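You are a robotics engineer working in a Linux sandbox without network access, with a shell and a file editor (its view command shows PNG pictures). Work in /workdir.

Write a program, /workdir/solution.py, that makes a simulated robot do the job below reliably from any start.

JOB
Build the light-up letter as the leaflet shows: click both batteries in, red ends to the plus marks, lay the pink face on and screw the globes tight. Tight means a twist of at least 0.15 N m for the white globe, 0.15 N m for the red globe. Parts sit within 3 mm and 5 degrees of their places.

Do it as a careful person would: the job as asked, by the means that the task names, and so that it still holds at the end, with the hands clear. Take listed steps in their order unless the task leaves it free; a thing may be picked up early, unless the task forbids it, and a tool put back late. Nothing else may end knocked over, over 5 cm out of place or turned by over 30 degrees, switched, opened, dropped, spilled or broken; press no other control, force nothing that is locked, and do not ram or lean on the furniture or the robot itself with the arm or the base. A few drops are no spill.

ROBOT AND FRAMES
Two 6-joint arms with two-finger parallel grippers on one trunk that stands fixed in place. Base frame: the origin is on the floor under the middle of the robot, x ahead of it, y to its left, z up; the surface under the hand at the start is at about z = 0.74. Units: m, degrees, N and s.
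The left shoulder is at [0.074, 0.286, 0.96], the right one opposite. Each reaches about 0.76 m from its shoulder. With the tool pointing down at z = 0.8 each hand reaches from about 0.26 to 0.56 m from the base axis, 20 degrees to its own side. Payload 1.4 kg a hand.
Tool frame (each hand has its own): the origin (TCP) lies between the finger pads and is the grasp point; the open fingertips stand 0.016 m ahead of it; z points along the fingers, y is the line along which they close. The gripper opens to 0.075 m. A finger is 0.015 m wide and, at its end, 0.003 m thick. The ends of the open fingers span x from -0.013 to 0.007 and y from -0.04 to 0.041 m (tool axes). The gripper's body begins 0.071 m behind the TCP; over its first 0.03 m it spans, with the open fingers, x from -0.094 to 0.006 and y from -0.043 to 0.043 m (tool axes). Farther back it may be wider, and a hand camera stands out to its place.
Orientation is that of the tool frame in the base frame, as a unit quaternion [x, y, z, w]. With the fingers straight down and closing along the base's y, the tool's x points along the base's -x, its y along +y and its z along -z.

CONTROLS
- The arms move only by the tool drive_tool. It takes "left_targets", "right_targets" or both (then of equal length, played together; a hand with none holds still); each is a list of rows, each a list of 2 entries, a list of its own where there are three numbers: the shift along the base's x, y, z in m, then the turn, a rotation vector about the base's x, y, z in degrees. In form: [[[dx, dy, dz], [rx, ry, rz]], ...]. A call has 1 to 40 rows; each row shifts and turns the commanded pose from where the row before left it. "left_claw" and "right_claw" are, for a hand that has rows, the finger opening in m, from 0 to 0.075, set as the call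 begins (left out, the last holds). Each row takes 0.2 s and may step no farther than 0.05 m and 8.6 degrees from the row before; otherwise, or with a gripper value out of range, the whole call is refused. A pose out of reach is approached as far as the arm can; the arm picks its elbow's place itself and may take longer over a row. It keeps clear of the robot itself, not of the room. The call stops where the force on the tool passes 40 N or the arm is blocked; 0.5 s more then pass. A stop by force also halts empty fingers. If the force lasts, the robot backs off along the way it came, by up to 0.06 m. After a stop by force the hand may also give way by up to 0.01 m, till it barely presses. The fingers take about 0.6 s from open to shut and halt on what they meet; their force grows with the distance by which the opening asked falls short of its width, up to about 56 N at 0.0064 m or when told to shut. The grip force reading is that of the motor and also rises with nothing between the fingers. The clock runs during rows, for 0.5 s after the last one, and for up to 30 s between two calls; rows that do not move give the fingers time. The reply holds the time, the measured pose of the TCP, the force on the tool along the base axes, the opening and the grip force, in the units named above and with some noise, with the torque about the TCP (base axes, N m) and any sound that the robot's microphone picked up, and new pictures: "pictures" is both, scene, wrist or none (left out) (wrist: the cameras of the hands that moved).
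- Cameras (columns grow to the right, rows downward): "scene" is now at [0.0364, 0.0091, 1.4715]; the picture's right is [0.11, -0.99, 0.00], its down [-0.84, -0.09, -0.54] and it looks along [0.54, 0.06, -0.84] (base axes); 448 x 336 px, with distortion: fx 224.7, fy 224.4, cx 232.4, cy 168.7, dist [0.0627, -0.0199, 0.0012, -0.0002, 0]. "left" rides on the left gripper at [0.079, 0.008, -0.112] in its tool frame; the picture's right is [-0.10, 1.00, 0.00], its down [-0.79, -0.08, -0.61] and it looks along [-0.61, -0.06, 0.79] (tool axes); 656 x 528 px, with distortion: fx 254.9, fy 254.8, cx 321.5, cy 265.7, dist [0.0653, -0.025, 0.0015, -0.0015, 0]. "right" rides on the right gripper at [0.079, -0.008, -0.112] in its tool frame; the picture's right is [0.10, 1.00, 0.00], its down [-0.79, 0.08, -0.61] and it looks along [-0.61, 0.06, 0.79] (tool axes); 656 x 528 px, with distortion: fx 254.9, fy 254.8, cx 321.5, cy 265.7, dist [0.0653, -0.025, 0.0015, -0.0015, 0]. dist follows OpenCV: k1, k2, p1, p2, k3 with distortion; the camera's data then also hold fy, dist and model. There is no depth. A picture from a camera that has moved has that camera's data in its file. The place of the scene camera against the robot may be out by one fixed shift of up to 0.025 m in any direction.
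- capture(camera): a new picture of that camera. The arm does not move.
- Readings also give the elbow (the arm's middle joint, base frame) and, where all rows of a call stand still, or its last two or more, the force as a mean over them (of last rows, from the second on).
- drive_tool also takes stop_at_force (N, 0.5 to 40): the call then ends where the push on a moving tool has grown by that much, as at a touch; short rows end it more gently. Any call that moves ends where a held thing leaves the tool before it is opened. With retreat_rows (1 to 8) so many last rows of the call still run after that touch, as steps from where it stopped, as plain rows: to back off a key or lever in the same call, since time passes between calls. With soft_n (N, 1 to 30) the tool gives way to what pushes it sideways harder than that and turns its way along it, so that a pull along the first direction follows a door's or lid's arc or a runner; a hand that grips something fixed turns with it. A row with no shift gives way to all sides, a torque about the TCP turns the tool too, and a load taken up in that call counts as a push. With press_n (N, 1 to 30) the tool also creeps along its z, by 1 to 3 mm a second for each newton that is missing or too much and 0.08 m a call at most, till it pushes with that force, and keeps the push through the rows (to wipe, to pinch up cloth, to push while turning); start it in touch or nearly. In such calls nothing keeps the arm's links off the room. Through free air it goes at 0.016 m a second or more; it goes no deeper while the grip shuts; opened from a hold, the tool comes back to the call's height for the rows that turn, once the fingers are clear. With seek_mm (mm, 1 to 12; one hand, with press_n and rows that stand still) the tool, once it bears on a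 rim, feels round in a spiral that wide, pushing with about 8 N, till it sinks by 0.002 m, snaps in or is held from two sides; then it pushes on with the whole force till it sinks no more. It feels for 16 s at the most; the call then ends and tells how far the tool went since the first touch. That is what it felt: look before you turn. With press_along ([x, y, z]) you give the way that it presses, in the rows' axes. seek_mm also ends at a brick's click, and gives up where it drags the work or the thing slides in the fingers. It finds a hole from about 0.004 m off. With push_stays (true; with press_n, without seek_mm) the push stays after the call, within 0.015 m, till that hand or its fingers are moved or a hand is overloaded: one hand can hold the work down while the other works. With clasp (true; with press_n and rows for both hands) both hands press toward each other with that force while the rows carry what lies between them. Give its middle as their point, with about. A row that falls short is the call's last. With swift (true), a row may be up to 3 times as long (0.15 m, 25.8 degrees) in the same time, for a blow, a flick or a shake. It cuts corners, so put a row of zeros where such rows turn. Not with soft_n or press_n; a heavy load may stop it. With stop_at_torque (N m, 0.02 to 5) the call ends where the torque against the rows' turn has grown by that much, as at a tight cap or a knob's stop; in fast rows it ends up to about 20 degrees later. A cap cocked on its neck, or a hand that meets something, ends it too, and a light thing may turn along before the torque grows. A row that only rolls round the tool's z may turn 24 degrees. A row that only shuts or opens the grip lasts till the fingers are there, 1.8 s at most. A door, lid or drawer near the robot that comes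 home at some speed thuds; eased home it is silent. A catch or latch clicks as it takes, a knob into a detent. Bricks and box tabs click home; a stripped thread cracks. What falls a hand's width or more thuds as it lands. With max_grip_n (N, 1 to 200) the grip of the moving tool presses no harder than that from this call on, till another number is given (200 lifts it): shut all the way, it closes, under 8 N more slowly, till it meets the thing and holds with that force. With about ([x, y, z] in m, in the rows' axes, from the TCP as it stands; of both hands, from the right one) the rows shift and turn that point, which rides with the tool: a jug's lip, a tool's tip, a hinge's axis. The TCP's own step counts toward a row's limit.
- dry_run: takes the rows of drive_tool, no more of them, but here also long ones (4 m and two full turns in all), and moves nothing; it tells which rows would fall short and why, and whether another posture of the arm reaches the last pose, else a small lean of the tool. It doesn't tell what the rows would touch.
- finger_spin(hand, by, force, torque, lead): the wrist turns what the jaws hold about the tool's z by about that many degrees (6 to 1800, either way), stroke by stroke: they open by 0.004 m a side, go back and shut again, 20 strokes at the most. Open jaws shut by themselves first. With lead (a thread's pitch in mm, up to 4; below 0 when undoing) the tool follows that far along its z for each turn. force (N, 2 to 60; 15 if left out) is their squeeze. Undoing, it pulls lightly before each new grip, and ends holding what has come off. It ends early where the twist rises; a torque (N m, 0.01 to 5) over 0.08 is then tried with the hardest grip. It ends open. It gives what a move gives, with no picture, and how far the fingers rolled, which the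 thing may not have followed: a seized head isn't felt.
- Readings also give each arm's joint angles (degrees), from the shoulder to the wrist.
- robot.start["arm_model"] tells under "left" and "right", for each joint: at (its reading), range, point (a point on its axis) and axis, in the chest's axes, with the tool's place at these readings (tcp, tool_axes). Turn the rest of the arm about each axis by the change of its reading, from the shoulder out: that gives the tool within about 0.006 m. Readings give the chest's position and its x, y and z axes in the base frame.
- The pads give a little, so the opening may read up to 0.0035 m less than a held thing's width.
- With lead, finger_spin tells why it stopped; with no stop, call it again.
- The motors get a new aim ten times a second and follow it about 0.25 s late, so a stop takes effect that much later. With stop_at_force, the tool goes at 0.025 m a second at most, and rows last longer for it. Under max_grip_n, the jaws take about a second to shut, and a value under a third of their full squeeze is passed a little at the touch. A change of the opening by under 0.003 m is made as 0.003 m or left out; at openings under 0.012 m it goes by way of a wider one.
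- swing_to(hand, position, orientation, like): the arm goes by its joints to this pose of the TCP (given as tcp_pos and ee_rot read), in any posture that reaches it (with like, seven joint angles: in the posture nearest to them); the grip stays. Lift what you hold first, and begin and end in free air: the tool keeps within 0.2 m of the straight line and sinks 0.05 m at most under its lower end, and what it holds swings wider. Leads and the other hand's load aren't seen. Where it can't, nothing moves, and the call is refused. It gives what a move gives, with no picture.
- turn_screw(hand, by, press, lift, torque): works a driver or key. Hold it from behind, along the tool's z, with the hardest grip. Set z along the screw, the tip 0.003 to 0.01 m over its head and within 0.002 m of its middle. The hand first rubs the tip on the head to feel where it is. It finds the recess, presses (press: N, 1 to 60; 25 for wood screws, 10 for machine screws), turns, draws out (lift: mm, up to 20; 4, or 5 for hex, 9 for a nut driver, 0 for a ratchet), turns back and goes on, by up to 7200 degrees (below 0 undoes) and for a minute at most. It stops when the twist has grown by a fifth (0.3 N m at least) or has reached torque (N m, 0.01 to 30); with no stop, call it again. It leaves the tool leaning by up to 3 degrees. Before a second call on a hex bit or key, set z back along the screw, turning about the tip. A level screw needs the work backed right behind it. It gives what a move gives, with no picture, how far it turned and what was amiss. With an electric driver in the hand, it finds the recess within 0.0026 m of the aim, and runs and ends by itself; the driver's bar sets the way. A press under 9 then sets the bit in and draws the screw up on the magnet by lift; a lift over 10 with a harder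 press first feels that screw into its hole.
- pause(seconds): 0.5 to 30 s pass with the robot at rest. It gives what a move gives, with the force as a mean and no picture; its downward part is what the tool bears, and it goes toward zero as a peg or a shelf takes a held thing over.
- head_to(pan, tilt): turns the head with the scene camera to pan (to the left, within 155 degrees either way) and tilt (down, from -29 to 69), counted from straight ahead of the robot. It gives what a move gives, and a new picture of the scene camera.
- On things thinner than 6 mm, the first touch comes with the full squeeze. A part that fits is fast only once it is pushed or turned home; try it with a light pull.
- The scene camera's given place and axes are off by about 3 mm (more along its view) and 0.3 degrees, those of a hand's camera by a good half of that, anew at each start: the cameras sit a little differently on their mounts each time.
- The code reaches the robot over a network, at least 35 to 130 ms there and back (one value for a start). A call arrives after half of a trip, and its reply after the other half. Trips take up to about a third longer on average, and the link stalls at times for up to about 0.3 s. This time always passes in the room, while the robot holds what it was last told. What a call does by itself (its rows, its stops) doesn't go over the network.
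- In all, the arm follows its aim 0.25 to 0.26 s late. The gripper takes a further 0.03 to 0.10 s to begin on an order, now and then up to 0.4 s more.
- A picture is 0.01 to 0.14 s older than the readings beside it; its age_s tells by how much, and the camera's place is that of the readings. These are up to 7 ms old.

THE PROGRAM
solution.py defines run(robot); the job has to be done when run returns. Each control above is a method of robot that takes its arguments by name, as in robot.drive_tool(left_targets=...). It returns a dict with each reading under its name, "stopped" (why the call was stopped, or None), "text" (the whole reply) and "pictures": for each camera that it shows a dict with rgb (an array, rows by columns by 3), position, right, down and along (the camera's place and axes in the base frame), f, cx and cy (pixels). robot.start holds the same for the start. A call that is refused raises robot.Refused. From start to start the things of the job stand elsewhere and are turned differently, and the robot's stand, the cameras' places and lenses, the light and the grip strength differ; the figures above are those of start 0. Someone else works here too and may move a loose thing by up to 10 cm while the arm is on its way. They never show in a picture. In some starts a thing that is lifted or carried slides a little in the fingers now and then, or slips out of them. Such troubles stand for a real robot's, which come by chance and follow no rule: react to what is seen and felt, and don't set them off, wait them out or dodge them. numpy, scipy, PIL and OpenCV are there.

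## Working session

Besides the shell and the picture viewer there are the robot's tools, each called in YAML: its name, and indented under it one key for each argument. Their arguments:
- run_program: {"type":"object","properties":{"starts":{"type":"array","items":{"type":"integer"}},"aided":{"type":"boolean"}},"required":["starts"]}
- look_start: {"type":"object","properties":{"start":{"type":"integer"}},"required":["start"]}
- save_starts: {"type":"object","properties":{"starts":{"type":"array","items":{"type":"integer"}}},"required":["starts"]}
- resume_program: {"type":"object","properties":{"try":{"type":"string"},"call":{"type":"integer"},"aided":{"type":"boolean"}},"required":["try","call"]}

Start 0 reads:
time_s: 0.0
left_tcp_pos: [0.2712, 0.0436, 0.9697]
left_ee_rot: [0.002, 1.0, -0.001, 0.005]
left_wrist_force: [0.4, -0.1, -0.1]
left_moment: [0.01, -0.01, 0.0]
left_width: 0.075
left_gripper_force: 0.1
left_joint angles: [45.4, 19.4, 0.0, 84.0, 76.1, 90.3, 45.2]
left_elbow: [0.136, 0.2228, 1.2091]
right_tcp_pos: [0.3635, -0.2156, 0.9695]
right_ee_rot: [0.001, 1.0, 0.004, 0.004]
right_wrist_force: [0.0, 0.7, 0.2]
right_moment: [-0.02, 0.01, 0.0]
right_width: 0.075
right_gripper_force: 0.0
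right_joint angles: [13.5, 18.4, 0.0, 85.4, 75.7, 89.7, 13.6]
right_elbow: [0.16, -0.276, 1.21]
chest position: [-0.0001, 0.0001, 0.96]
chest axes: [[1.0, -0.0002, 0.0], [0.0002, 1.0, 0.0], [0.0, 0.0, 1.0]]
head pan, tilt: [6.3, 57.4]
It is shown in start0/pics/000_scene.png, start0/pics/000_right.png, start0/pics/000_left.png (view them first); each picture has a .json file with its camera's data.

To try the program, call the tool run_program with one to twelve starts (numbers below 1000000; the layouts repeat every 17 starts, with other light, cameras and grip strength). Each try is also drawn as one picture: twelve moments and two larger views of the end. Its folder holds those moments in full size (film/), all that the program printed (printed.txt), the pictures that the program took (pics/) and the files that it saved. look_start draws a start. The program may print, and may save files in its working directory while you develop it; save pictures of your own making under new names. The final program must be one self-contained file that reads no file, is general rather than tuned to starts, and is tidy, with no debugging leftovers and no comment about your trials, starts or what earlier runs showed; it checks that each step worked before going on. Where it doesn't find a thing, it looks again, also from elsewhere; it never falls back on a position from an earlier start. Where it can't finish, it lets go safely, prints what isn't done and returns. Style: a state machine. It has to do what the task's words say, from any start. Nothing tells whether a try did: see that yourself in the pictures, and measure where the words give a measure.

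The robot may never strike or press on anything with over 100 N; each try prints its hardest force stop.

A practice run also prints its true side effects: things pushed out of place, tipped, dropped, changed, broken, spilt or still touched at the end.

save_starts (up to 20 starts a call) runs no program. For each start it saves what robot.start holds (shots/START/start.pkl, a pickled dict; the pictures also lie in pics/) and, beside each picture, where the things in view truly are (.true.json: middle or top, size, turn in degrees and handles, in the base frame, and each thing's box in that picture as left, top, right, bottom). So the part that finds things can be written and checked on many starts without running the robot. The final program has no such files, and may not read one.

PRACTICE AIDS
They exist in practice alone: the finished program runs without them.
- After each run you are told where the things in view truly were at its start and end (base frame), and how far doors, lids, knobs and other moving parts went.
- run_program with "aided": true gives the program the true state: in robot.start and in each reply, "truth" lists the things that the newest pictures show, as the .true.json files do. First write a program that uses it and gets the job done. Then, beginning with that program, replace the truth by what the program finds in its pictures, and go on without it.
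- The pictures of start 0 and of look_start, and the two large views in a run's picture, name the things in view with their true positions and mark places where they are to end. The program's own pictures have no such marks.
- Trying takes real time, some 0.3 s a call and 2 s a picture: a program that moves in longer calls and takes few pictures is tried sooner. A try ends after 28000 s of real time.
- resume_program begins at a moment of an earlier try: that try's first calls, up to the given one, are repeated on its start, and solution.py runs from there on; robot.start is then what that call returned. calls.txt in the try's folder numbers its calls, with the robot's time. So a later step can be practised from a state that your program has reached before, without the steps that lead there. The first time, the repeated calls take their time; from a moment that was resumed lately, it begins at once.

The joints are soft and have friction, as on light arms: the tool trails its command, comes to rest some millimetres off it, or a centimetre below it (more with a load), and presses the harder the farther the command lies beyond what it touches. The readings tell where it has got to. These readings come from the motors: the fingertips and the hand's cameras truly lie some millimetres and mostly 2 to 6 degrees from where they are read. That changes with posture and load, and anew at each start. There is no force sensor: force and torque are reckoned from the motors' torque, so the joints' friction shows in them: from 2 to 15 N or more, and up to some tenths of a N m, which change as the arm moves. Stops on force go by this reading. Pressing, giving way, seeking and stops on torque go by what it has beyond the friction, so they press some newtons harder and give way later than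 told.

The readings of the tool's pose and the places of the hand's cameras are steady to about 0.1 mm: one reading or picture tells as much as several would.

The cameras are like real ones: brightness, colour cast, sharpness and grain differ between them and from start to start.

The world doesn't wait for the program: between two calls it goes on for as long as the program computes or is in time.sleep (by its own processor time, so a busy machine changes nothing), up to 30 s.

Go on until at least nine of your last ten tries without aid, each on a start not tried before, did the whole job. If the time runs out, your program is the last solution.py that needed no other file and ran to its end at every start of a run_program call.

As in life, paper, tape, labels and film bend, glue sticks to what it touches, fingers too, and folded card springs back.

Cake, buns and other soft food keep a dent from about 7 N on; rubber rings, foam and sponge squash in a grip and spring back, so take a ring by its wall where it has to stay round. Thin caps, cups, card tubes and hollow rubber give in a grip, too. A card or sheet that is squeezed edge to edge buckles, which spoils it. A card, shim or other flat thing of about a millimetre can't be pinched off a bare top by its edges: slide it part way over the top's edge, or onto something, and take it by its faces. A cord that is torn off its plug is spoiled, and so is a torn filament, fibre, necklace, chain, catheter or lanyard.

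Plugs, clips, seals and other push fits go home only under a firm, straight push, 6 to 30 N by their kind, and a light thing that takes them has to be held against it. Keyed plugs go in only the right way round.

```bash
cd /workdir; ls -laR . | head -50; cat start0/pics/*.json; nproc; free -g; python3 -V; pip list 2>/dev/null
```

```text
.:
total 16
drwxr-xr-x  4 agent agent 4096 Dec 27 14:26 .
drwxr-xr-x 22 root  root  4096 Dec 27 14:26 ..
drwxr-xr-x  2 agent agent 4096 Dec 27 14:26 pics
drwxr-xr-x  3 agent agent 4096 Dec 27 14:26 start0

./pics:
total 8
drwxr-xr-x 2 agent agent 4096 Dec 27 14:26 .
drwxr-xr-x 4 agent agent 4096 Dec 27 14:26 ..

./start0:
total 12
drwxr-xr-x 3 agent agent 4096 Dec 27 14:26 .
drwxr-xr-x 4 agent agent 4096 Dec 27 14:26 ..
drwxr-xr-x 2 agent agent 4096 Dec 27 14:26 pics

./start0/pics:
total 1068
drwxr-xr-x 2 agent agent   4096 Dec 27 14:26 .
drwxr-xr-x 3 agent agent   4096 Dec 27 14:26 ..
-rw-r--r-- 1 agent agent    278 Jan  1  1970 000_left.json
-rw-r--r-- 1 agent agent 394921 Jan  1  1970 000_left.png
-rw-r--r-- 1 agent agent    276 Jan  1  1970 000_right.json
-rw-r--r-- 1 agent agent 437223 Jan  1  1970 000_right.png
-rw-r--r-- 1 agent agent    275 Jan  1  1970 000_scene.json
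-rw-r--r-- 1 agent agent 235485 Jan  1  1970 000_scene.png
{"position": [0.1906, 0.0518, 1.0819], "right": [0.1018, 0.9949, -0.0007], "down": [0.7803, -0.0794, 0.6204], "along": [0.6171, -0.0636, -0.7842], "f": 254.9, "cx": 321.5, "cy": 265.7, "fy": 254.8, "dist": [0.0653, -0.025, 0.0015, -0.0015, 0], "model": "radial", "age_s": 0.031}{"position": [0.2837, -0.2245, 1.0814], "right": [-0.095, 0.9955, 0.0067], "down": [0.7833, 0.0706, 0.6177], "along": [0.6145, 0.0638, -0.7864], "f": 254.9, "cx": 321.5, "cy": 265.7, "fy": 254.8, "dist": [0.0653, -0.025, 0.0015, -0.0015, 0], "model": "radial", "age_s": 0.035}{"position": [0.0364, 0.0091, 1.4715], "right": [0.1098, -0.994, 0.0], "down": [-0.8376, -0.0926, -0.5384], "along": [0.5352, 0.0591, -0.8427], "f": 224.7, "cx": 232.4, "cy": 168.7, "fy": 224.4, "dist": [0.0627, -0.0199, 0.0012, -0.0002, 0], "model": "radial", "age_s": 0.03}2
               total        used        free      shared  buff/cache   available
Mem:               3           0           3           0           0           3
Swap:              0           0           0
Python 3.13.15
```

View /workdir/start0/pics/000_scene.png

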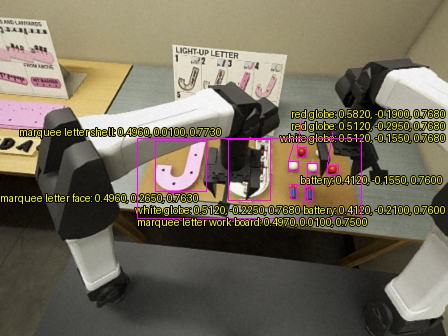

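View /workdir/start0/pics/000_right.png

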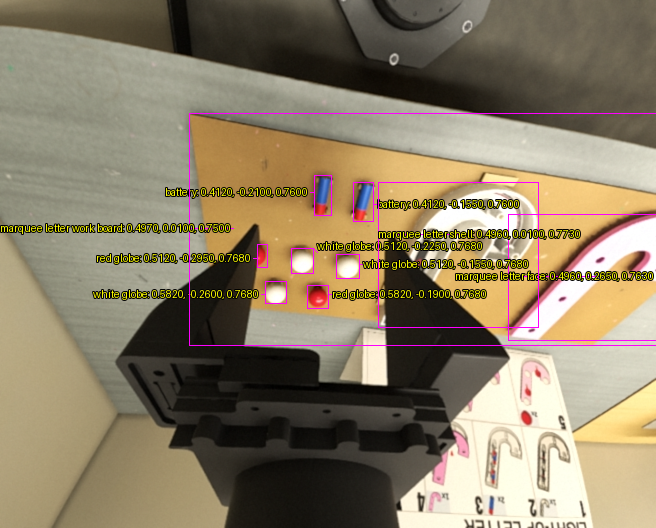

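View /workdir/start0/pics/000_left.png

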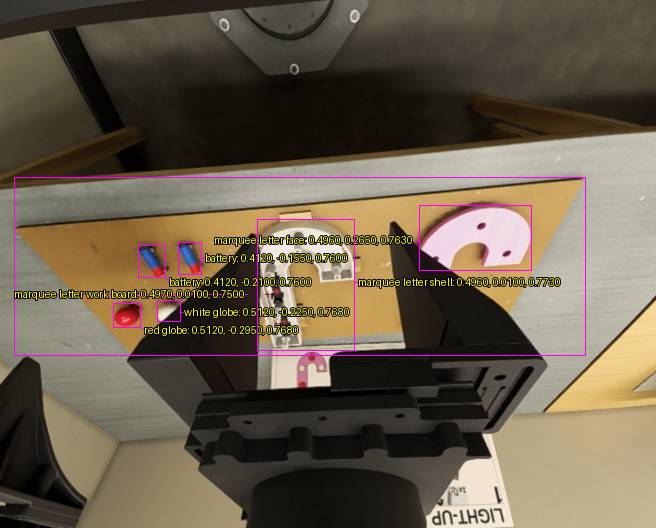

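save_starts:
  starts: [0,1,2,3,4,5,6,7,8,9,10,11,12,13,14,15,16]

```text
shots/0: start.pkl, pics/000_scene.true.json, pics/000_right.true.json, pics/000_left.true.json
shots/1: start.pkl, pics/000_scene.true.json, pics/000_right.true.json, pics/000_left.true.json
shots/2: start.pkl, pics/000_scene.true.json, pics/000_right.true.json, pics/000_left.true.json
shots/3: start.pkl, pics/000_scene.true.json, pics/000_right.true.json, pics/000_left.true.json
shots/4: start.pkl, pics/000_scene.true.json, pics/000_right.true.json, pics/000_left.true.json
shots/5: start.pkl, pics/000_scene.true.json, pics/000_right.true.json, pics/000_left.true.json
shots/6: start.pkl, pics/000_scene.true.json, pics/000_right.true.json, pics/000_left.true.json
shots/7: start.pkl, pics/000_scene.true.json, pics/000_right.true.json, pics/000_left.true.json
shots/8: start.pkl, pics/000_scene.true.json, pics/000_right.true.json, pics/000_left.true.json
shots/9: start.pkl, pics/000_scene.true.json, pics/000_right.true.json, pics/000_left.true.json
shots/10: start.pkl, pics/000_scene.true.json, pics/000_right.true.json, pics/000_left.true.json
shots/11: start.pkl, pics/000_scene.true.json, pics/000_right.true.json, pics/000_left.true.json
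shots/12: start.pkl, pics/000_scene.true.json, pics/000_right.true.json, pics/000_left.true.json
shots/13: start.pkl, pics/000_scene.true.json, pics/000_right.true.json, pics/000_left.true.json
shots/14: start.pkl, pics/000_scene.true.json, pics/000_right.true.json, pics/000_left.true.json
shots/15: start.pkl, pics/000_scene.true.json, pics/000_right.true.json, pics/000_left.true.json
shots/16: start.pkl, pics/000_scene.true.json, pics/000_right.true.json, pics/000_left.true.json
```

look_start:
  start: 1

```text
time_s: 0.0
left_tcp_pos: [0.2729, 0.0316, 0.97]
left_ee_rot: [0.002, 1.0, -0.004, 0.006]
left_wrist_force: [0.2, 0.1, -0.9]
left_moment: [0.02, -0.01, 0.02]
left_width: 0.0751
left_gripper_force: 0.1
left_joint angles: [46.3, 21.3, 0.0, 81.3, 76.6, 90.2, 46.2]
left_elbow: [0.1401, 0.2159, 1.2059]
right_tcp_pos: [0.2146, -0.5119, 0.9686]
right_ee_rot: [0.001, 1.0, -0.008, -0.001]
right_wrist_force: [0.5, 0.5, 0.6]
right_moment: [-0.03, -0.03, -0.01]
right_width: 0.0751
right_gripper_force: 0.0
right_joint angles: [-46.4, 3.5, 0.0, 103.6, 72.3, 90.7, -46.3]
right_elbow: [0.0849, -0.326, 1.2229]
chest position: [-0.0, -0.0001, 0.9601]
chest axes: [[1.0, -0.0002, 0.0], [0.0002, 1.0, 0.0], [0.0, 0.0, 1.0]]
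head pan, tilt: [-9.9, 62.2]
pictures: runs/002_start1/pics/000_scene.png, runs/002_start1/pics/000_right.png, runs/002_start1/pics/000_left.png
```

```bash
cd /workdir; ls -R shots/0 runs; cat shots/0/pics/000_scene.true.json; echo; python3 -c "
import pickle
d=pickle.load(open('shots/0/start.pkl','rb'))
for k,v in d.items():
    if k=='pictures':
        for c,p in v.items(): print(c,{a:(b if a!='rgb' else b.shape) for a,b in p.items()})
    else: print(k,repr(v))
"; python3 -c "
import cv2,scipy,numpy,PIL;print(cv2.__version__,scipy.__version__,numpy.__version__,PIL.__version__)
import matplotlib"
```

```text
runs:
002_start1

runs/002_start1:
pics

runs/002_start1/pics:
000_left.json
000_left.png
000_right.json
000_right.png
000_scene.json
000_scene.png

shots/0:
pics
start.pkl

shots/0/pics:
000_left.json
000_left.png
000_left.true.json
000_right.json
000_right.png
000_right.true.json
000_scene.json
000_scene.png
000_scene.true.json
{"time_s": 0.0, "things": [{"name": "marquee letter face", "centre": [0.496, 0.265, 0.763], "size": [0.262, 0.158, 0.009], "yaw": 0.0, "tilt": 0, "foot_top_z": [0.759, 0.768], "box": [155, 141, 206, 191]}, {"name": "battery", "centre": [0.412, -0.155, 0.76], "size": [0.05, 0.014, 0.014], "yaw": 0.0, "tilt": 0, "foot_top_z": [0.753, 0.767], "box": [291, 184, 296, 199]}, {"name": "battery", "centre": [0.412, -0.21, 0.76], "size": [0.05, 0.014, 0.014], "yaw": 0.0, "tilt": 0, "foot_top_z": [0.753, 0.767], "box": [307, 186, 312, 200]}, {"name": "white globe", "centre": [0.512, -0.155, 0.768], "size": [0.034, 0.033, 0.037], "yaw": -90.0, "tilt": 0, "foot_top_z": [0.749, 0.786], "box": [288, 161, 298, 171]}, {"name": "red globe", "centre": [0.512, -0.295, 0.768], "size": [0.034, 0.033, 0.037], "yaw": -90.0, "tilt": 0, "foot_top_z": [0.749, 0.786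], "box": [327, 165, 338, 174]}, {"name": "white globe", "centre": [0.512, -0.225, 0.768], "size": [0.034, 0.033, 0.037], "yaw": -90.0, "tilt": 0, "foot_top_z": [0.749, 0.786], "box": [307, 163, 317, 173]}, {"name": "red globe", "centre": [0.582, -0.19, 0.768], "size": [0.034, 0.033, 0.037], "yaw": -90.0, "tilt": 0, "foot_top_z": [0.749, 0.786], "box": [297, 147, 306, 157]}, {"name": "white globe", "centre": [0.582, -0.26, 0.768], "size": [0.034, 0.033, 0.037], "yaw": -90.0, "tilt": 0, "foot_top_z": [0.749, 0.786]}, {"name": "marquee letter shell", "centre": [0.496, 0.01, 0.773], "size": [0.262, 0.158, 0.049], "yaw": 0.0, "tilt": 0, "foot_top_z": [0.749, 0.798], "box": [228, 139, 270, 200]}, {"name": "marquee letter work board", "centre": [0.497, 0.01, 0.75], "size": [0.76, 0.3, 0.02], "yaw": -90.0, "tilt": 0, "foot_top_z": [0.74, 0.76], "box": [137, 138, 361, 218]}]}
stopped None
text 'time_s: 0.0\nleft_tcp_pos: [0.2712, 0.0436, 0.9697]\nleft_ee_rot: [0.002, 1.0, -0.001, 0.005]\nleft_wrist_force: [0.4, -0.1, -0.1]\nleft_moment: [0.01, -0.01, 0.0]\nleft_width: 0.075\nleft_gripper_force: 0.1\nleft_joint angles: [45.4, 19.4, 0.0, 84.0, 76.1, 90.3, 45.2]\nleft_elbow: [0.136, 0.2228, 1.2091]\nright_tcp_pos: [0.3635, -0.2156, 0.9695]\nright_ee_rot: [0.001, 1.0, 0.004, 0.004]\nright_wrist_force: [0.0, 0.7, 0.2]\nright_moment: [-0.02, 0.01, 0.0]\nright_width: 0.075\nright_gripper_force: 0.0\nright_joint angles: [13.5, 18.4, 0.0, 85.4, 75.7, 89.7, 13.6]\nright_elbow: [0.16, -0.276, 1.21]\nchest position: [-0.0001, 0.0001, 0.96]\nchest axes: [[1.0, -0.0002, 0.0], [0.0002, 1.0, 0.0], [0.0, 0.0, 1.0]]\nhead pan, tilt: [6.3, 57.4]'
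time_s 0.0
left_tcp_pos [0.2712, 0.0436, 0.9697]
left_ee_rot [0.002, 1.0, -0.001, 0.005]
left_wrist_force [0.4, -0.1, -0.1]
left_moment [0.01, -0.01, 0.0]
left_width 0.075
left_gripper_force 0.1
left_joint angles [45.4, 19.4, 0.0, 84.0, 76.1, 90.3, 45.2]
left_elbow [0.136, 0.2228, 1.2091]
right_tcp_pos [0.3635, -0.2156, 0.9695]
right_ee_rot [0.001, 1.0, 0.004, 0.004]
right_wrist_force [0.0, 0.7, 0.2]
right_moment [-0.02, 0.01, 0.0]
right_width 0.075
right_gripper_force 0.0
right_joint angles [13.5, 18.4, 0.0, 85.4, 75.7, 89.7, 13.6]
right_elbow [0.16, -0.276, 1.21]
chest position [-0.0001, 0.0001, 0.96]
chest axes [[1.0, -0.0002, 0.0], [0.0002, 1.0, 0.0], [0.0, 0.0, 1.0]]
head pan, tilt [6.3, 57.4]
scene {'position': array([0.0364, 0.0091, 1.4715]), 'right': array([ 0.1098, -0.994 ,  0.    ]), 'down': array([-0.8376, -0.0926, -0.5384]), 'along': array([ 0.5352,  0.0591, -0.8427]), 'f': 224.7, 'cx': 232.4, 'cy': 168.7, 'fy': 224.4, 'dist': array([ 0.0627, -0.0199,  0.0012, -0.0002,  0.    ]), 'model': 'radial', 'age_s': 0.03, 'rgb': (336, 448, 3)}
right {'position': array([ 0.2837, -0.2245,  1.0814]), 'right': array([-0.095 ,  0.9955,  0.0067]), 'down': array([0.7833, 0.0706, 0.6177]), 'along': array([ 0.6145,  0.0638, -0.7864]), 'f': 254.9, 'cx': 321.5, 'cy': 265.7, 'fy': 254.8, 'dist': array([ 0.0653, -0.025 ,  0.0015, -0.0015,  0.    ]), 'model': 'radial', 'age_s': 0.035, 'rgb': (528, 656, 3)}
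left {'position': array([0.1906, 0.0518, 1.0819]), 'right': array([ 1.018e-01,  9.949e-01, -7.000e-04]), 'down': array([ 0.7803, -0.0794,  0.6204]), 'along': array([ 0.6171, -0.0636, -0.7842]), 'f': 254.9, 'cx': 321.5, 'cy': 265.7, 'fy': 254.8, 'dist': array([ 0.0653, -0.025 ,  0.0015, -0.0015,  0.    ]), 'model': 'radial', 'age_s': 0.031, 'rgb': (528, 656, 3)}
arm_model {'left': {'at': [45.36, 19.37, 0.0, 84.0, 76.12, 90.34, 45.15], 'range': [[-148.0, 173.0], [-88.0, 118.0], [0.0, 0.0], [2.0, 175.0], [-88.0, 88.0], [2.0, 178.0], [-118.0, 118.0]], 'point': [[0.06, 0.3, -0.0409], [0.074, 0.2858, 0.0], [0.074, 0.2858, 0.0], [0.1356, 0.2234, 0.2491], [0.3128, 0.044, 0.2508], [0.341, 0.0154, 0.1771], [0.3136, 0.0434, 0.1415]], 'axis': [[0.0, 0.0, -1.0], [0.7116, 0.7026, 0.0], [0.0, 0.0, 0.0], [0.7116, 0.7026, 0.0], [0.7116, 0.7026, 0.0], [0.7026, -0.7115, 0.0089], [-0.0105, 0.0022, 0.9999]], 'slides': [False, False, False, False, False, False, False], 'tcp': [0.271, 0.0433, 0.01], 'tool_axes': [[-0.9999, 0.0037, -0.0105], [0.0037, 1.0, -0.0021], [0.0105, -0.0022, -0.9999]]}, 'right': {'at': [13.49, 18.41, 0.0, 85.44, 75.68, 89.68, 13.59], 'range': [[-148.0, 173.0], [-88.0, 118.0], [0.0, 0.0], [2.0, 175.0], [-88.0, 88.0], [2.0, 178.0], [-118.0, 118.0]], 'point': [[0.06, -0.3, -0.0409], [0.0794, -0.2953, 0.0], [0.0794, -0.2953, 0.0], [0.1605, -0.2759, 0.2505], [0.4058, -0.217, 0.2501], [0.4448, -0.2077, 0.1764], [0.4066, -0.2166, 0.1408]], 'axis': [[0.0, 0.0, 1.0], [-0.2333, 0.9724, 0.0], [0.0, 0.0, 0.0], [-0.2333, 0.9724, 0.0], [-0.2333, 0.9724, 0.0], [-0.9724, -0.2333, -0.0083], [0.0068, 0.0073, -1.0]], 'slides': [False, False, False, False, False, False, False], 'tcp': [0.3635, -0.2156, 0.0095], 'tool_axes': [[-1.0, 0.0018, -0.0068], [0.0017, 1.0, 0.0073], [0.0068, 0.0073,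 -1.0]]}}
4.12.0 1.16.1 2.3.5 12.3.0Traceback (most recent call last):
  File "<string>", line 3, in <module>
    import matplotlib
ModuleNotFoundError: No module named 'matplotlib'
```

View /workdir/runs/002_start1/pics/000_scene.png

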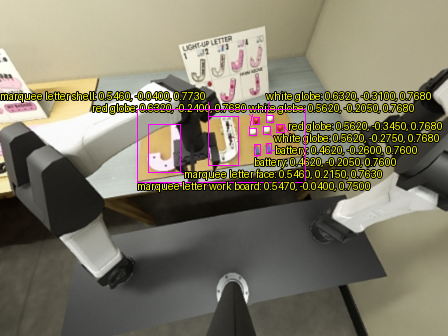

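```bash
cd /workdir; mkdir -p tmp; cat > tmp/mont.py <<'E'
import pickle,json,numpy as np,cv2
ims=[]
for s in range(17):
    d=pickle.load(open(f'shots/{s}/start.pkl','rb'))
    im=d['pictures']['scene']['rgb'].copy()
    cv2.putText(im,str(s),(5,20),0,0.7,(255,0,0),2)
    ims.append(im)
    T={}
    for c in ['scene','left','right']:
        for t in json.load(open(f'shots/{s}/pics/000_{c}.true.json'))['things']:
            T[(t['name'],tuple(t['centre']))]=t
    print('--',s,d['left_tcp_pos'],d['right_tcp_pos'],d['head pan, tilt'],d['pictures']['scene']['position'],d['pictures']['scene']['f'],d['pictures']['left']['f'],d['pictures']['right']['f'],d['chest position'])
    for k in sorted(T): print('   ',k[0][-12:],k[1],T[k]['size'],T[k]['yaw'])
ims.append(np.zeros_like(ims[0]))
for j in range(2):
    m=np.vstack([np.hstack(ims[j*9+i*3:j*9+i*3+3]) for i in range(3)])
    cv2.imwrite(f'tmp/m{j}.png',m[...,::-1])
E
python3 tmp/mont.py
```

```text
-- 0 [0.2712, 0.0436, 0.9697] [0.3635, -0.2156, 0.9695] [6.3, 57.4] [0.0364 0.0091 1.4715] 224.7 254.9 254.9 [-0.0001, 0.0001, 0.96]
    battery (0.412, -0.21, 0.76) [0.05, 0.014, 0.014] 0.0
    battery (0.412, -0.155, 0.76) [0.05, 0.014, 0.014] 0.0
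     letter face (0.496, 0.265, 0.763) [0.262, 0.158, 0.009] 0.0
    letter shell (0.496, 0.01, 0.773) [0.262, 0.158, 0.049] 0.0
    r work board (0.497, 0.01, 0.75) [0.76, 0.3, 0.02] -90.0
    red globe (0.512, -0.295, 0.768) [0.034, 0.033, 0.037] -90.0
    red globe (0.582, -0.19, 0.768) [0.034, 0.033, 0.037] -90.0
    white globe (0.512, -0.225, 0.768) [0.034, 0.033, 0.037] -90.0
    white globe (0.512, -0.155, 0.768) [0.034, 0.033, 0.037] -90.0
    white globe (0.582, -0.26, 0.768) [0.034, 0.033, 0.037] -90.0
-- 1 [0.2729, 0.0316, 0.97] [0.2146, -0.5119, 0.9686] [-9.9, 62.2] [ 0.0286 -0.0131  1.4649] 175.1 254.9 254.9 [-0.0, -0.0001, 0.9601]
    battery (0.462, -0.26, 0.76) [0.05, 0.014, 0.014] 0.0
    battery (0.462, -0.205, 0.76) [0.05, 0.014, 0.014] 0.0
     letter face (0.546, 0.215, 0.763) [0.262, 0.158, 0.009] 0.0
    letter shell (0.546, -0.04, 0.773) [0.262, 0.158, 0.049] 0.0
    r work board (0.547, -0.04, 0.75) [0.76, 0.3, 0.02] -90.0
    red globe (0.562, -0.345, 0.768) [0.034, 0.033, 0.037] -90.0
    red globe (0.632, -0.24, 0.768) [0.034, 0.033, 0.037] -90.0
    white globe (0.562, -0.275, 0.768) [0.034, 0.033, 0.037] -90.0
    white globe (0.562, -0.205, 0.768) [0.034, 0.033, 0.037] -90.0
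    white globe (0.632, -0.31, 0.768) [0.034, 0.033, 0.037] -90.0
-- 2 [0.3178, 0.1042, 0.9703] [0.2631, -0.4626, 0.9939] [8.7, 65.4] [0.0239 0.0106 1.4609] 194.7 254.9 254.9 [0.0001, 0.0002, 0.9599]
    battery (0.412, -0.11, 0.76) [0.05, 0.014, 0.014] 0.0
    battery (0.412, -0.055, 0.76) [0.05, 0.014, 0.014] 0.0
     letter face (0.496, 0.365, 0.763) [0.262, 0.158, 0.009] 0.0
    letter shell (0.496, 0.11, 0.773) [0.262, 0.158, 0.049] 0.0
    r work board (0.497, 0.11, 0.75) [0.76, 0.3, 0.02] -90.0
    red globe (0.512, -0.195, 0.768) [0.034, 0.033, 0.037] -90.0
    red globe (0.582, -0.09, 0.768) [0.034, 0.033, 0.037] -90.0
    white globe (0.512, -0.125, 0.768) [0.034, 0.033, 0.037] -90.0
    white globe (0.512, -0.055, 0.768) [0.034, 0.033, 0.037] -90.0
    white globe (0.582, -0.16, 0.768) [0.034, 0.033, 0.037] -90.0
-- 3 [0.2738, 0.0236, 0.9703] [0.3446, -0.2944, 0.9696] [-2.4, 60.6] [ 0.0322 -0.0032  1.467 ] 223.4 254.9 254.9 [0.0001, 0.0001, 0.9601]
    battery (0.362, -0.26, 0.76) [0.05, 0.014, 0.014] 0.0
    battery (0.362, -0.205, 0.76) [0.05, 0.014, 0.014] 0.0
     letter face (0.446, 0.215, 0.763) [0.262, 0.158, 0.009] 0.0
    letter shell (0.446, -0.04, 0.773) [0.262, 0.158, 0.049] 0.0
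    r work board (0.447, -0.04, 0.75) [0.76, 0.3, 0.02] -90.0
    red globe (0.462, -0.345, 0.768) [0.034, 0.033, 0.037] -90.0
    red globe (0.532, -0.24, 0.768) [0.034, 0.033, 0.037] -90.0
    white globe (0.462, -0.275, 0.768) [0.034, 0.033, 0.037] -90.0
    white globe (0.462, -0.205, 0.768) [0.034, 0.033, 0.037] -90.0
    white globe (0.532, -0.31, 0.768) [0.034, 0.033, 0.037] -90.0
-- 4 [0.2719, 0.0371, 1.0042] [0.2285, -0.4996, 0.9687] [12.0, 51.6] [0.0431 0.0189 1.4804] 206.8 254.9 254.9 [-0.0, 0.0002, 0.96]
    battery (0.412, -0.21, 0.76) [0.05, 0.014, 0.014] 0.0
    battery (0.412, -0.155, 0.76) [0.05, 0.014, 0.014] 0.0
     letter face (0.496, 0.265, 0.763) [0.262, 0.158, 0.009] 0.0
    letter shell (0.496, 0.01, 0.773) [0.262, 0.158, 0.049] 0.0
    r work board (0.497, 0.01, 0.75) [0.76, 0.3, 0.02] -90.0
    red globe (0.512, -0.295, 0.768) [0.034, 0.033, 0.037] -90.0
    red globe (0.582, -0.19, 0.768) [0.034, 0.033, 0.037] -90.0
    white globe (0.512, -0.225, 0.768) [0.034, 0.033, 0.037] -90.0
    white globe (0.512, -0.155, 0.768) [0.034, 0.033, 0.037] -90.0
    white globe (0.582, -0.26, 0.768) [0.034, 0.033, 0.037] -90.0
-- 5 [0.2656, 0.0635, 0.9978] [0.3388, -0.2029, 0.9698] [11.9, 59.7] [0.032  0.0163 1.4683] 204.7 254.9 254.9 [0.0002, -0.0001, 0.9601]
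    battery (0.362, -0.16, 0.76) [0.05, 0.014, 0.014] 0.0
    battery (0.362, -0.105, 0.76) [0.05, 0.014, 0.014] 0.0
     letter face (0.446, 0.315, 0.763) [0.262, 0.158, 0.009] 0.0
    tter leaflet (0.738, -0.07, 0.873) [0.42, 0.193, 0.265] -88.0
    letter shell (0.446, 0.06, 0.773) [0.262, 0.158, 0.049] 0.0
    r work board (0.447, 0.06, 0.75) [0.76, 0.3, 0.02] -90.0
    red globe (0.462, -0.245, 0.768) [0.034, 0.033, 0.037] -90.0
    red globe (0.532, -0.14, 0.768) [0.034, 0.033, 0.037] -90.0
    white globe (0.462, -0.175, 0.768) [0.034, 0.033, 0.037] -90.0
    white globe (0.462, -0.105, 0.768) [0.034, 0.033, 0.037] -90.0
    white globe (0.532, -0.21, 0.768) [0.034, 0.033, 0.037] -90.0
-- 6 [0.3199, 0.1002, 0.9693] [0.2779, -0.1849, 1.0254] [13.7, 52.6] [0.0411 0.0212 1.4788] 206.7 254.9 254.9 [0.0, 0.0, 0.96]
    battery (0.362, -0.16, 0.76) [0.05, 0.014, 0.014] 0.0
    battery (0.362, -0.105, 0.76) [0.05, 0.014, 0.014] 0.0
     letter face (0.446, 0.315, 0.763) [0.262, 0.158, 0.009] 0.0
    letter shell (0.446, 0.06, 0.773) [0.262, 0.158, 0.049] 0.0
    r work board (0.447, 0.06, 0.75) [0.76, 0.3, 0.02] -90.0
    red globe (0.462, -0.245, 0.768) [0.034, 0.033, 0.037] -90.0
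    red globe (0.532, -0.14, 0.768) [0.034, 0.033, 0.037] -90.0
    white globe (0.462, -0.175, 0.768) [0.034, 0.033, 0.037] -90.0
    white globe (0.462, -0.105, 0.768) [0.034, 0.033, 0.037] -90.0
    white globe (0.532, -0.21, 0.768) [0.034, 0.033, 0.037] -90.0
-- 7 [0.3446, 0.1954, 0.9697] [0.2658, -0.0668, 0.9696] [13.6, 57.9] [0.034  0.0193 1.4709] 217.0 254.9 254.9 [0.0, 0.0001, 0.96]
    battery (0.412, -0.06, 0.76) [0.05, 0.014, 0.014] 0.0
    battery (0.412, -0.005, 0.76) [0.05, 0.014, 0.014] 0.0
     letter face (0.496, 0.415, 0.763) [0.262, 0.158, 0.009] 0.0
    letter shell (0.496, 0.16, 0.773) [0.262, 0.158, 0.049] 0.0
    r work board (0.497, 0.16, 0.75) [0.76, 0.3, 0.02] -90.0
    red globe (0.512, -0.145, 0.768) [0.034, 0.033, 0.037] -90.0
    red globe (0.582, -0.04, 0.768) [0.034, 0.033, 0.037] -90.0
    white globe (0.512, -0.075, 0.768) [0.034, 0.033, 0.037] -90.0
    white globe (0.512, -0.005, 0.768) [0.034, 0.033, 0.037] -90.0
    white globe (0.582, -0.11, 0.768) [0.034, 0.033, 0.037] -90.0
-- 8 [0.2645, 0.0662, 0.9703] [0.3661, -0.2177, 0.9695] [11.8, 54.5] [0.0393 0.0179 1.4759] 187.4 254.9 254.9 [-0.0, 0.0002, 0.96]
    battery (0.412, -0.16, 0.76) [0.05, 0.014, 0.014] 0.0
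    battery (0.412, -0.105, 0.76) [0.05, 0.014, 0.014] 0.0
     letter face (0.496, 0.315, 0.763) [0.262, 0.158, 0.009] 0.0
    letter shell (0.496, 0.06, 0.773) [0.262, 0.158, 0.049] 0.0
    r work board (0.497, 0.06, 0.75) [0.76, 0.3, 0.02] -90.0
    red globe (0.512, -0.245, 0.768) [0.034, 0.033, 0.037] -90.0
    red globe (0.582, -0.14, 0.768) [0.034, 0.033, 0.037] -90.0
    white globe (0.512, -0.175, 0.768) [0.034, 0.033, 0.037] -90.0
    white globe (0.512, -0.105, 0.768) [0.034, 0.033, 0.037] -90.0
    white globe (0.582, -0.21, 0.768) [0.034, 0.033, 0.037] -90.0
-- 9 [0.2707, 0.0432, 1.0017] [0.3078, -0.2473, 0.9698] [4.0, 60.1] [0.0327 0.0055 1.4677] 170.9 254.9 254.9 [0.0, -0.0001, 0.9601]
    battery (0.362, -0.21, 0.76) [0.05, 0.014, 0.014] 0.0
    battery (0.362, -0.155, 0.76) [0.05, 0.014, 0.014] 0.0
     letter face (0.446, 0.265, 0.763) [0.262, 0.158, 0.009] 0.0
    letter shell (0.446, 0.01, 0.773) [0.262, 0.158, 0.049] 0.0
    r work board (0.447, 0.01, 0.75) [0.76, 0.3, 0.02] -90.0
    red globe (0.462, -0.295, 0.768) [0.034, 0.033, 0.037] -90.0
    red globe (0.532, -0.19, 0.768) [0.034, 0.033, 0.037] -90.0
    white globe (0.462, -0.225, 0.768) [0.034, 0.033, 0.037] -90.0
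    white globe (0.462, -0.155, 0.768) [0.034, 0.033, 0.037] -90.0
    white globe (0.532, -0.26, 0.768) [0.034, 0.033, 0.037] -90.0
-- 10 [0.2667, 0.0557, 0.9701] [0.3269, -0.2202, 0.9698] [8.2, 62.3] [0.0289 0.0108 1.4649] 226.7 254.9 254.9 [0.0001, 0.0001, 0.9601]
    battery (0.312, -0.16, 0.76) [0.05, 0.014, 0.014] 0.0
    battery (0.312, -0.105, 0.76) [0.05, 0.014, 0.014] 0.0
     letter face (0.396, 0.315, 0.763) [0.262, 0.158, 0.009] 0.0
    letter shell (0.396, 0.06, 0.773) [0.262, 0.158, 0.049] 0.0
    r work board (0.397, 0.06, 0.75) [0.76, 0.3, 0.02] -90.0
    red globe (0.412, -0.245, 0.768) [0.034, 0.033, 0.037] -90.0
    red globe (0.482, -0.14, 0.768) [0.034, 0.033, 0.037] -90.0
    white globe (0.412, -0.175, 0.768) [0.034, 0.033, 0.037] -90.0
    white globe (0.412, -0.105, 0.768) [0.034, 0.033, 0.037] -90.0
    white globe (0.482, -0.21, 0.768) [0.034, 0.033, 0.037] -90.0
-- 11 [0.2715, 0.0369, 0.9702] [0.331, -0.216, 0.9696] [6.0, 65.2] [0.0245 0.0075 1.4611] 232.9 254.9 254.9 [0.0, 0.0, 0.9599]
    battery (0.262, -0.21, 0.76) [0.05, 0.014, 0.014] 0.0
    battery (0.262, -0.155, 0.76) [0.05, 0.014, 0.014] 0.0
     letter face (0.346, 0.265, 0.763) [0.262, 0.158, 0.009] 0.0
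    tter leaflet (0.679, 0.08, 0.873) [0.42, 0.193, 0.265] -80.0
    letter shell (0.346, 0.01, 0.773) [0.262, 0.158, 0.049] 0.0
    r work board (0.347, 0.01, 0.75) [0.76, 0.3, 0.02] -90.0
    red globe (0.362, -0.295, 0.768) [0.034, 0.033, 0.037] -90.0
    red globe (0.432, -0.19, 0.768) [0.034, 0.033, 0.037] -90.0
    white globe (0.362, -0.225, 0.768) [0.034, 0.033, 0.037] -90.0
    white globe (0.362, -0.155, 0.768) [0.034, 0.033, 0.037] -90.0
    white globe (0.432, -0.26, 0.768) [0.034, 0.033, 0.037] -90.0
-- 12 [0.2664, 0.0597, 0.9946] [0.3316, -0.2151, 0.9696] [14.0, 51.1] [0.043  0.0221 1.4812] 207.2 254.9 254.9 [-0.0, 0.0, 0.96]
    battery (0.362, -0.21, 0.76) [0.05, 0.014, 0.014] 0.0
    battery (0.362, -0.155, 0.76) [0.05, 0.014, 0.014] 0.0
     letter face (0.446, 0.265, 0.763) [0.262, 0.158, 0.009] 0.0
    letter shell (0.446, 0.01, 0.773) [0.262, 0.158, 0.049] 0.0
    r work board (0.447, 0.01, 0.75) [0.76, 0.3, 0.02] -90.0
    red globe (0.462, -0.295, 0.768) [0.034, 0.033, 0.037] -90.0
    red globe (0.532, -0.19, 0.768) [0.034, 0.033, 0.037] -90.0
    white globe (0.462, -0.225, 0.768) [0.034, 0.033, 0.037] -90.0
    white globe (0.462, -0.155, 0.768) [0.034, 0.033, 0.037] -90.0
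    white globe (0.532, -0.26, 0.768) [0.034, 0.033, 0.037] -90.0
-- 13 [0.3059, 0.1336, 0.97] [0.2648, -0.4572, 0.9994] [12.9, 66.8] [0.0205 0.0152 1.4591] 188.0 254.9 254.9 [-0.0001, -0.0001, 0.9598]
    battery (0.312, -0.11, 0.76) [0.05, 0.014, 0.014] 0.0
    battery (0.312, -0.055, 0.76) [0.05, 0.014, 0.014] 0.0
     letter face (0.396, 0.365, 0.763) [0.262, 0.158, 0.009] 0.0
    letter shell (0.396, 0.11, 0.773) [0.262, 0.158, 0.049] 0.0
    r work board (0.397, 0.11, 0.75) [0.76, 0.3, 0.02] -90.0
    red globe (0.412, -0.195, 0.768) [0.034, 0.033, 0.037] -90.0
    red globe (0.482, -0.09, 0.768) [0.034, 0.033, 0.037] -90.0
    white globe (0.412, -0.125, 0.768) [0.034, 0.033, 0.037] -90.0
    white globe (0.412, -0.055, 0.768) [0.034, 0.033, 0.037] -90.0
    white globe (0.482, -0.16, 0.768) [0.034, 0.033, 0.037] -90.0
-- 14 [0.3483, 0.1856, 0.97] [0.2651, -0.4631, 0.9683] [24.7, 68.6] [0.0133 0.0273 1.457 ] 188.9 254.9 254.9 [-0.0001, -0.0001, 0.9601]
    battery (0.412, -0.11, 0.76) [0.05, 0.014, 0.014] 0.0
    battery (0.412, -0.055, 0.76) [0.05, 0.014, 0.014] 0.0
     letter face (0.496, 0.365, 0.763) [0.262, 0.158, 0.009] 0.0
    letter shell (0.496, 0.11, 0.773) [0.262, 0.158, 0.049] 0.0
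    r work board (0.497, 0.11, 0.75) [0.76, 0.3, 0.02] -90.0
    red globe (0.512, -0.195, 0.768) [0.034, 0.033, 0.037] -90.0
    red globe (0.582, -0.09, 0.768) [0.034, 0.033, 0.037] -90.0
    white globe (0.512, -0.125, 0.768) [0.034, 0.033, 0.037] -90.0
    white globe (0.512, -0.055, 0.768) [0.034, 0.033, 0.037] -90.0
    white globe (0.582, -0.16, 0.768) [0.034, 0.033, 0.037] -90.0
-- 15 [0.3091, 0.1347, 0.9921] [0.2692, -0.052, 0.9696] [21.9, 59.5] [0.0281 0.0298 1.4686] 188.4 254.9 254.9 [-0.0002, 0.0001, 0.9602]
    battery (0.412, -0.06, 0.76) [0.05, 0.014, 0.014] 0.0
    battery (0.412, -0.005, 0.76) [0.05, 0.014, 0.014] 0.0
     letter face (0.496, 0.415, 0.763) [0.262, 0.158, 0.009] 0.0
    letter shell (0.496, 0.16, 0.773) [0.262, 0.158, 0.049] 0.0
    r work board (0.497, 0.16, 0.75) [0.76, 0.3, 0.02] -90.0
    red globe (0.512, -0.145, 0.768) [0.034, 0.033, 0.037] -90.0
    red globe (0.582, -0.04, 0.768) [0.034, 0.033, 0.037] -90.0
    white globe (0.512, -0.075, 0.768) [0.034, 0.033, 0.037] -90.0
    white globe (0.512, -0.005, 0.768) [0.034, 0.033, 0.037] -90.0
    white globe (0.582, -0.11, 0.768) [0.034, 0.033, 0.037] -90.0
-- 16 [0.2741, 0.0102, 0.9703] [0.2882, -0.2688, 1.0277] [-6.2, 62.4] [ 0.029  -0.0081  1.4647] 179.5 254.9 254.9 [0.0, 0.0003, 0.9599]
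    battery (0.312, -0.26, 0.76) [0.05, 0.014, 0.014] 0.0
    battery (0.312, -0.205, 0.76) [0.05, 0.014, 0.014] 0.0
     letter face (0.396, 0.215, 0.763) [0.262, 0.158, 0.009] 0.0
    tter leaflet (0.7, 0.031, 0.873) [0.42, 0.193, 0.265] -92.0
    letter shell (0.396, -0.04, 0.773) [0.262, 0.158, 0.049] 0.0
    r work board (0.397, -0.04, 0.75) [0.76, 0.3, 0.02] -90.0
    red globe (0.412, -0.345, 0.768) [0.034, 0.033, 0.037] -90.0
    red globe (0.482, -0.24, 0.768) [0.034, 0.033, 0.037] -90.0
    white globe (0.412, -0.275, 0.768) [0.034, 0.033, 0.037] -90.0
    white globe (0.412, -0.205, 0.768) [0.034, 0.033, 0.037] -90.0
    white globe (0.482, -0.31, 0.768) [0.034, 0.033, 0.037] -90.0
```

View /workdir/tmp/m0.png

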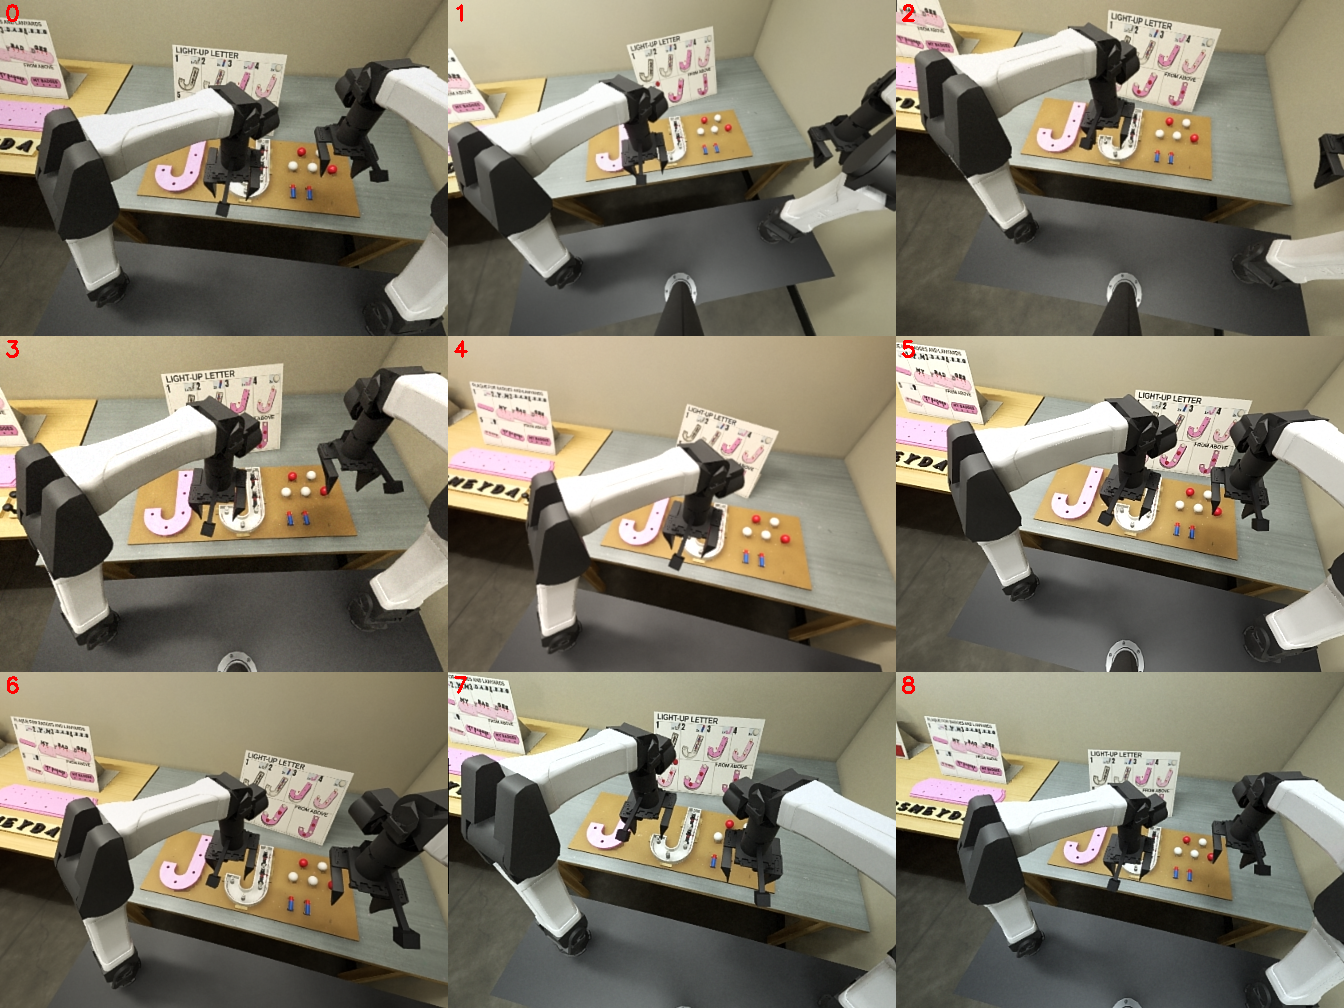

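View /workdir/tmp/m1.png

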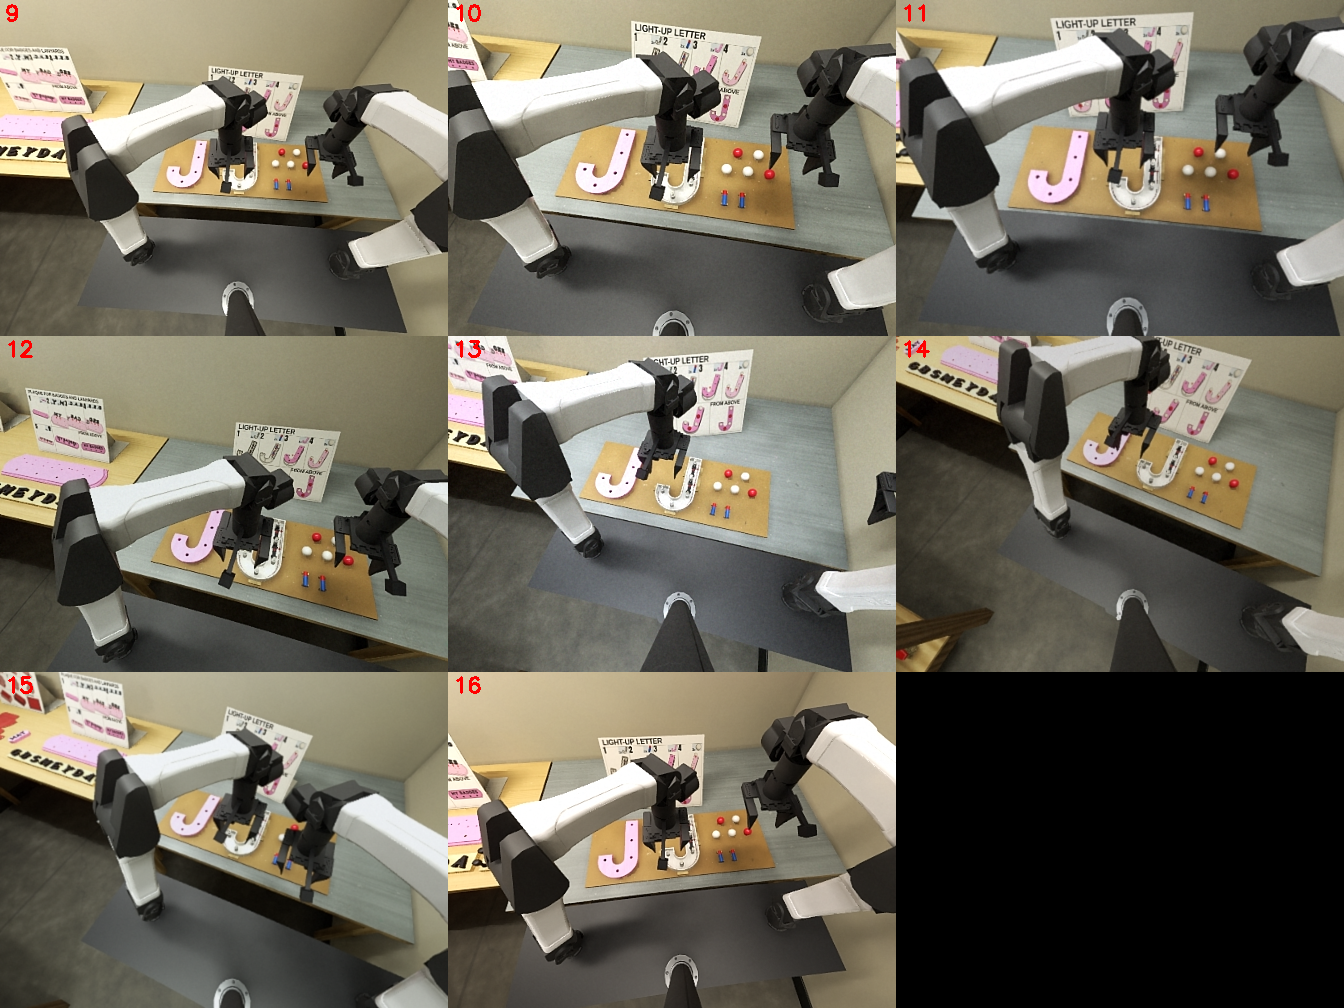

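```bash
cd /workdir; cat > tmp/base.py <<'E'
import numpy as np, pickle, cv2
from scipy.spatial.transform import Rotation as Rot
np.set_printoptions(precision=4,suppress=True,linewidth=200)
DOWN=np.diag([-1.,1.,-1.])
def RZ(a): return Rot.from_euler('z',a,degrees=True).as_matrix()
def RY(a): return Rot.from_euler('y',a,degrees=True).as_matrix()
def RX(a): return Rot.from_euler('x',a,degrees=True).as_matrix()
class B:
    def __init__(s,robot):
        s.r=robot; s.last=robot.start; s.n=0; s.log=[]
        s.cmd={h:s.pose(h) for h in('left','right')}
    def pose(s,h): return np.array(s.last[h+'_tcp_pos']),Rot.from_quat(s.last[h+'_ee_rot']).as_matrix()
    def rows(s,h,p,R,step=0.04,ang=8):
        p0,R0=s.cmd[h]; d=np.array(p)-p0; rv=Rot.from_matrix(R@R0.T).as_rotvec(degrees=True)
        n=max(1,int(np.ceil(max(np.linalg.norm(d)/step,np.linalg.norm(rv)/ang))))
        return [[(d/n).tolist(),(rv/n).tolist()]]*n
    def go(s,h,p,R=None,hold=2,step=0.04,ang=8,tag='',**kw):
        if R is None: R=s.cmd[h][1]
        rows=s.rows(h,p,R,step,ang)+[[[0,0,0],[0,0,0]]]*hold
        if 'claw' in kw: kw[h+'_claw']=kw.pop('claw')
        r=s.r.drive_tool(**{h+'_targets':rows},**kw); s.cmd[h]=(np.array(p,float),R); return s.took(r,h,tag)
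    def took(s,r,h,tag=''):
        s.last=r; q,Q=s.pose(h); p,R=s.cmd[h]
        print(s.n,tag,h,'t',r['time_s'],'cmd',p,'err mm',np.round((q-p)*1e3,1),'deg',np.round(Rot.from_matrix(Q@R.T).as_rotvec(degrees=True),1),'F',r[h+'_wrist_force'],'M',r[h+'_moment'],'w',r[h+'_width'],r[h+'_gripper_force'],'J',r[h+'_joint angles'],r['stopped'])
        s.log.append(dict(r,tag=tag,hand=h,cmd=s.cmd[h])); s.n+=1
        return r
    def save(s): pickle.dump(s.log,open('log.pkl','wb'))
E
cat tmp/base.py > solution.py; cat >> solution.py <<'E'
def run(robot):
    b=B(robot)
    print(dir(robot))
    r=b.go('left',[0.33,0.2,0.97],DOWN,pictures='both'); print(r['text']); print(r.keys())
    b.go('right',[0.33,-0.35,0.97],DOWN)
    b.go('left',[0.50,0.06,0.95],RY(-50)@DOWN,pictures='wrist')
    b.go('left',[0.60,0.08,0.95],RY(-50)@DOWN,pictures='wrist')
    b.go('left',[0.60,0.0,0.95],RY(-50)@DOWN,pictures='wrist')
    b.go('left',[0.62,0.0,0.88],RY(-50)@DOWN,pictures='wrist')
    b.go('left',[0.62,0.12,0.88],RY(-50)@DOWN,pictures='wrist')
    b.go('left',[0.50,0.265,0.88],DOWN,pictures='both')
    b.go('left',[0.42,0.265,0.82],DOWN,pictures='wrist')
    b.go('left',[0.35,0.35,0.95],DOWN)
    b.go('right',[0.5,-0.22,0.85],DOWN,pictures='both')
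    b.go('right',[0.42,-0.18,0.80],DOWN,pictures='wrist')
    b.go('right',[0.42,-0.18,0.88],DOWN)
    b.go('right',[0.5,0.0,0.88],DOWN,pictures='wrist')
    b.go('right',[0.58,-0.03,0.83],DOWN,pictures='wrist')
    b.go('right',[0.52,-0.03,0.83],DOWN,pictures='wrist')
    b.go('right',[0.44,0.0,0.83],DOWN,pictures='wrist')
    b.go('right',[0.5,-0.03,0.83],RZ(80)@DOWN,pictures='wrist')
    b.go('right',[0.35,-0.3,0.97],DOWN,pictures='both')
    b.save()
E
```

```text
(no output)
```

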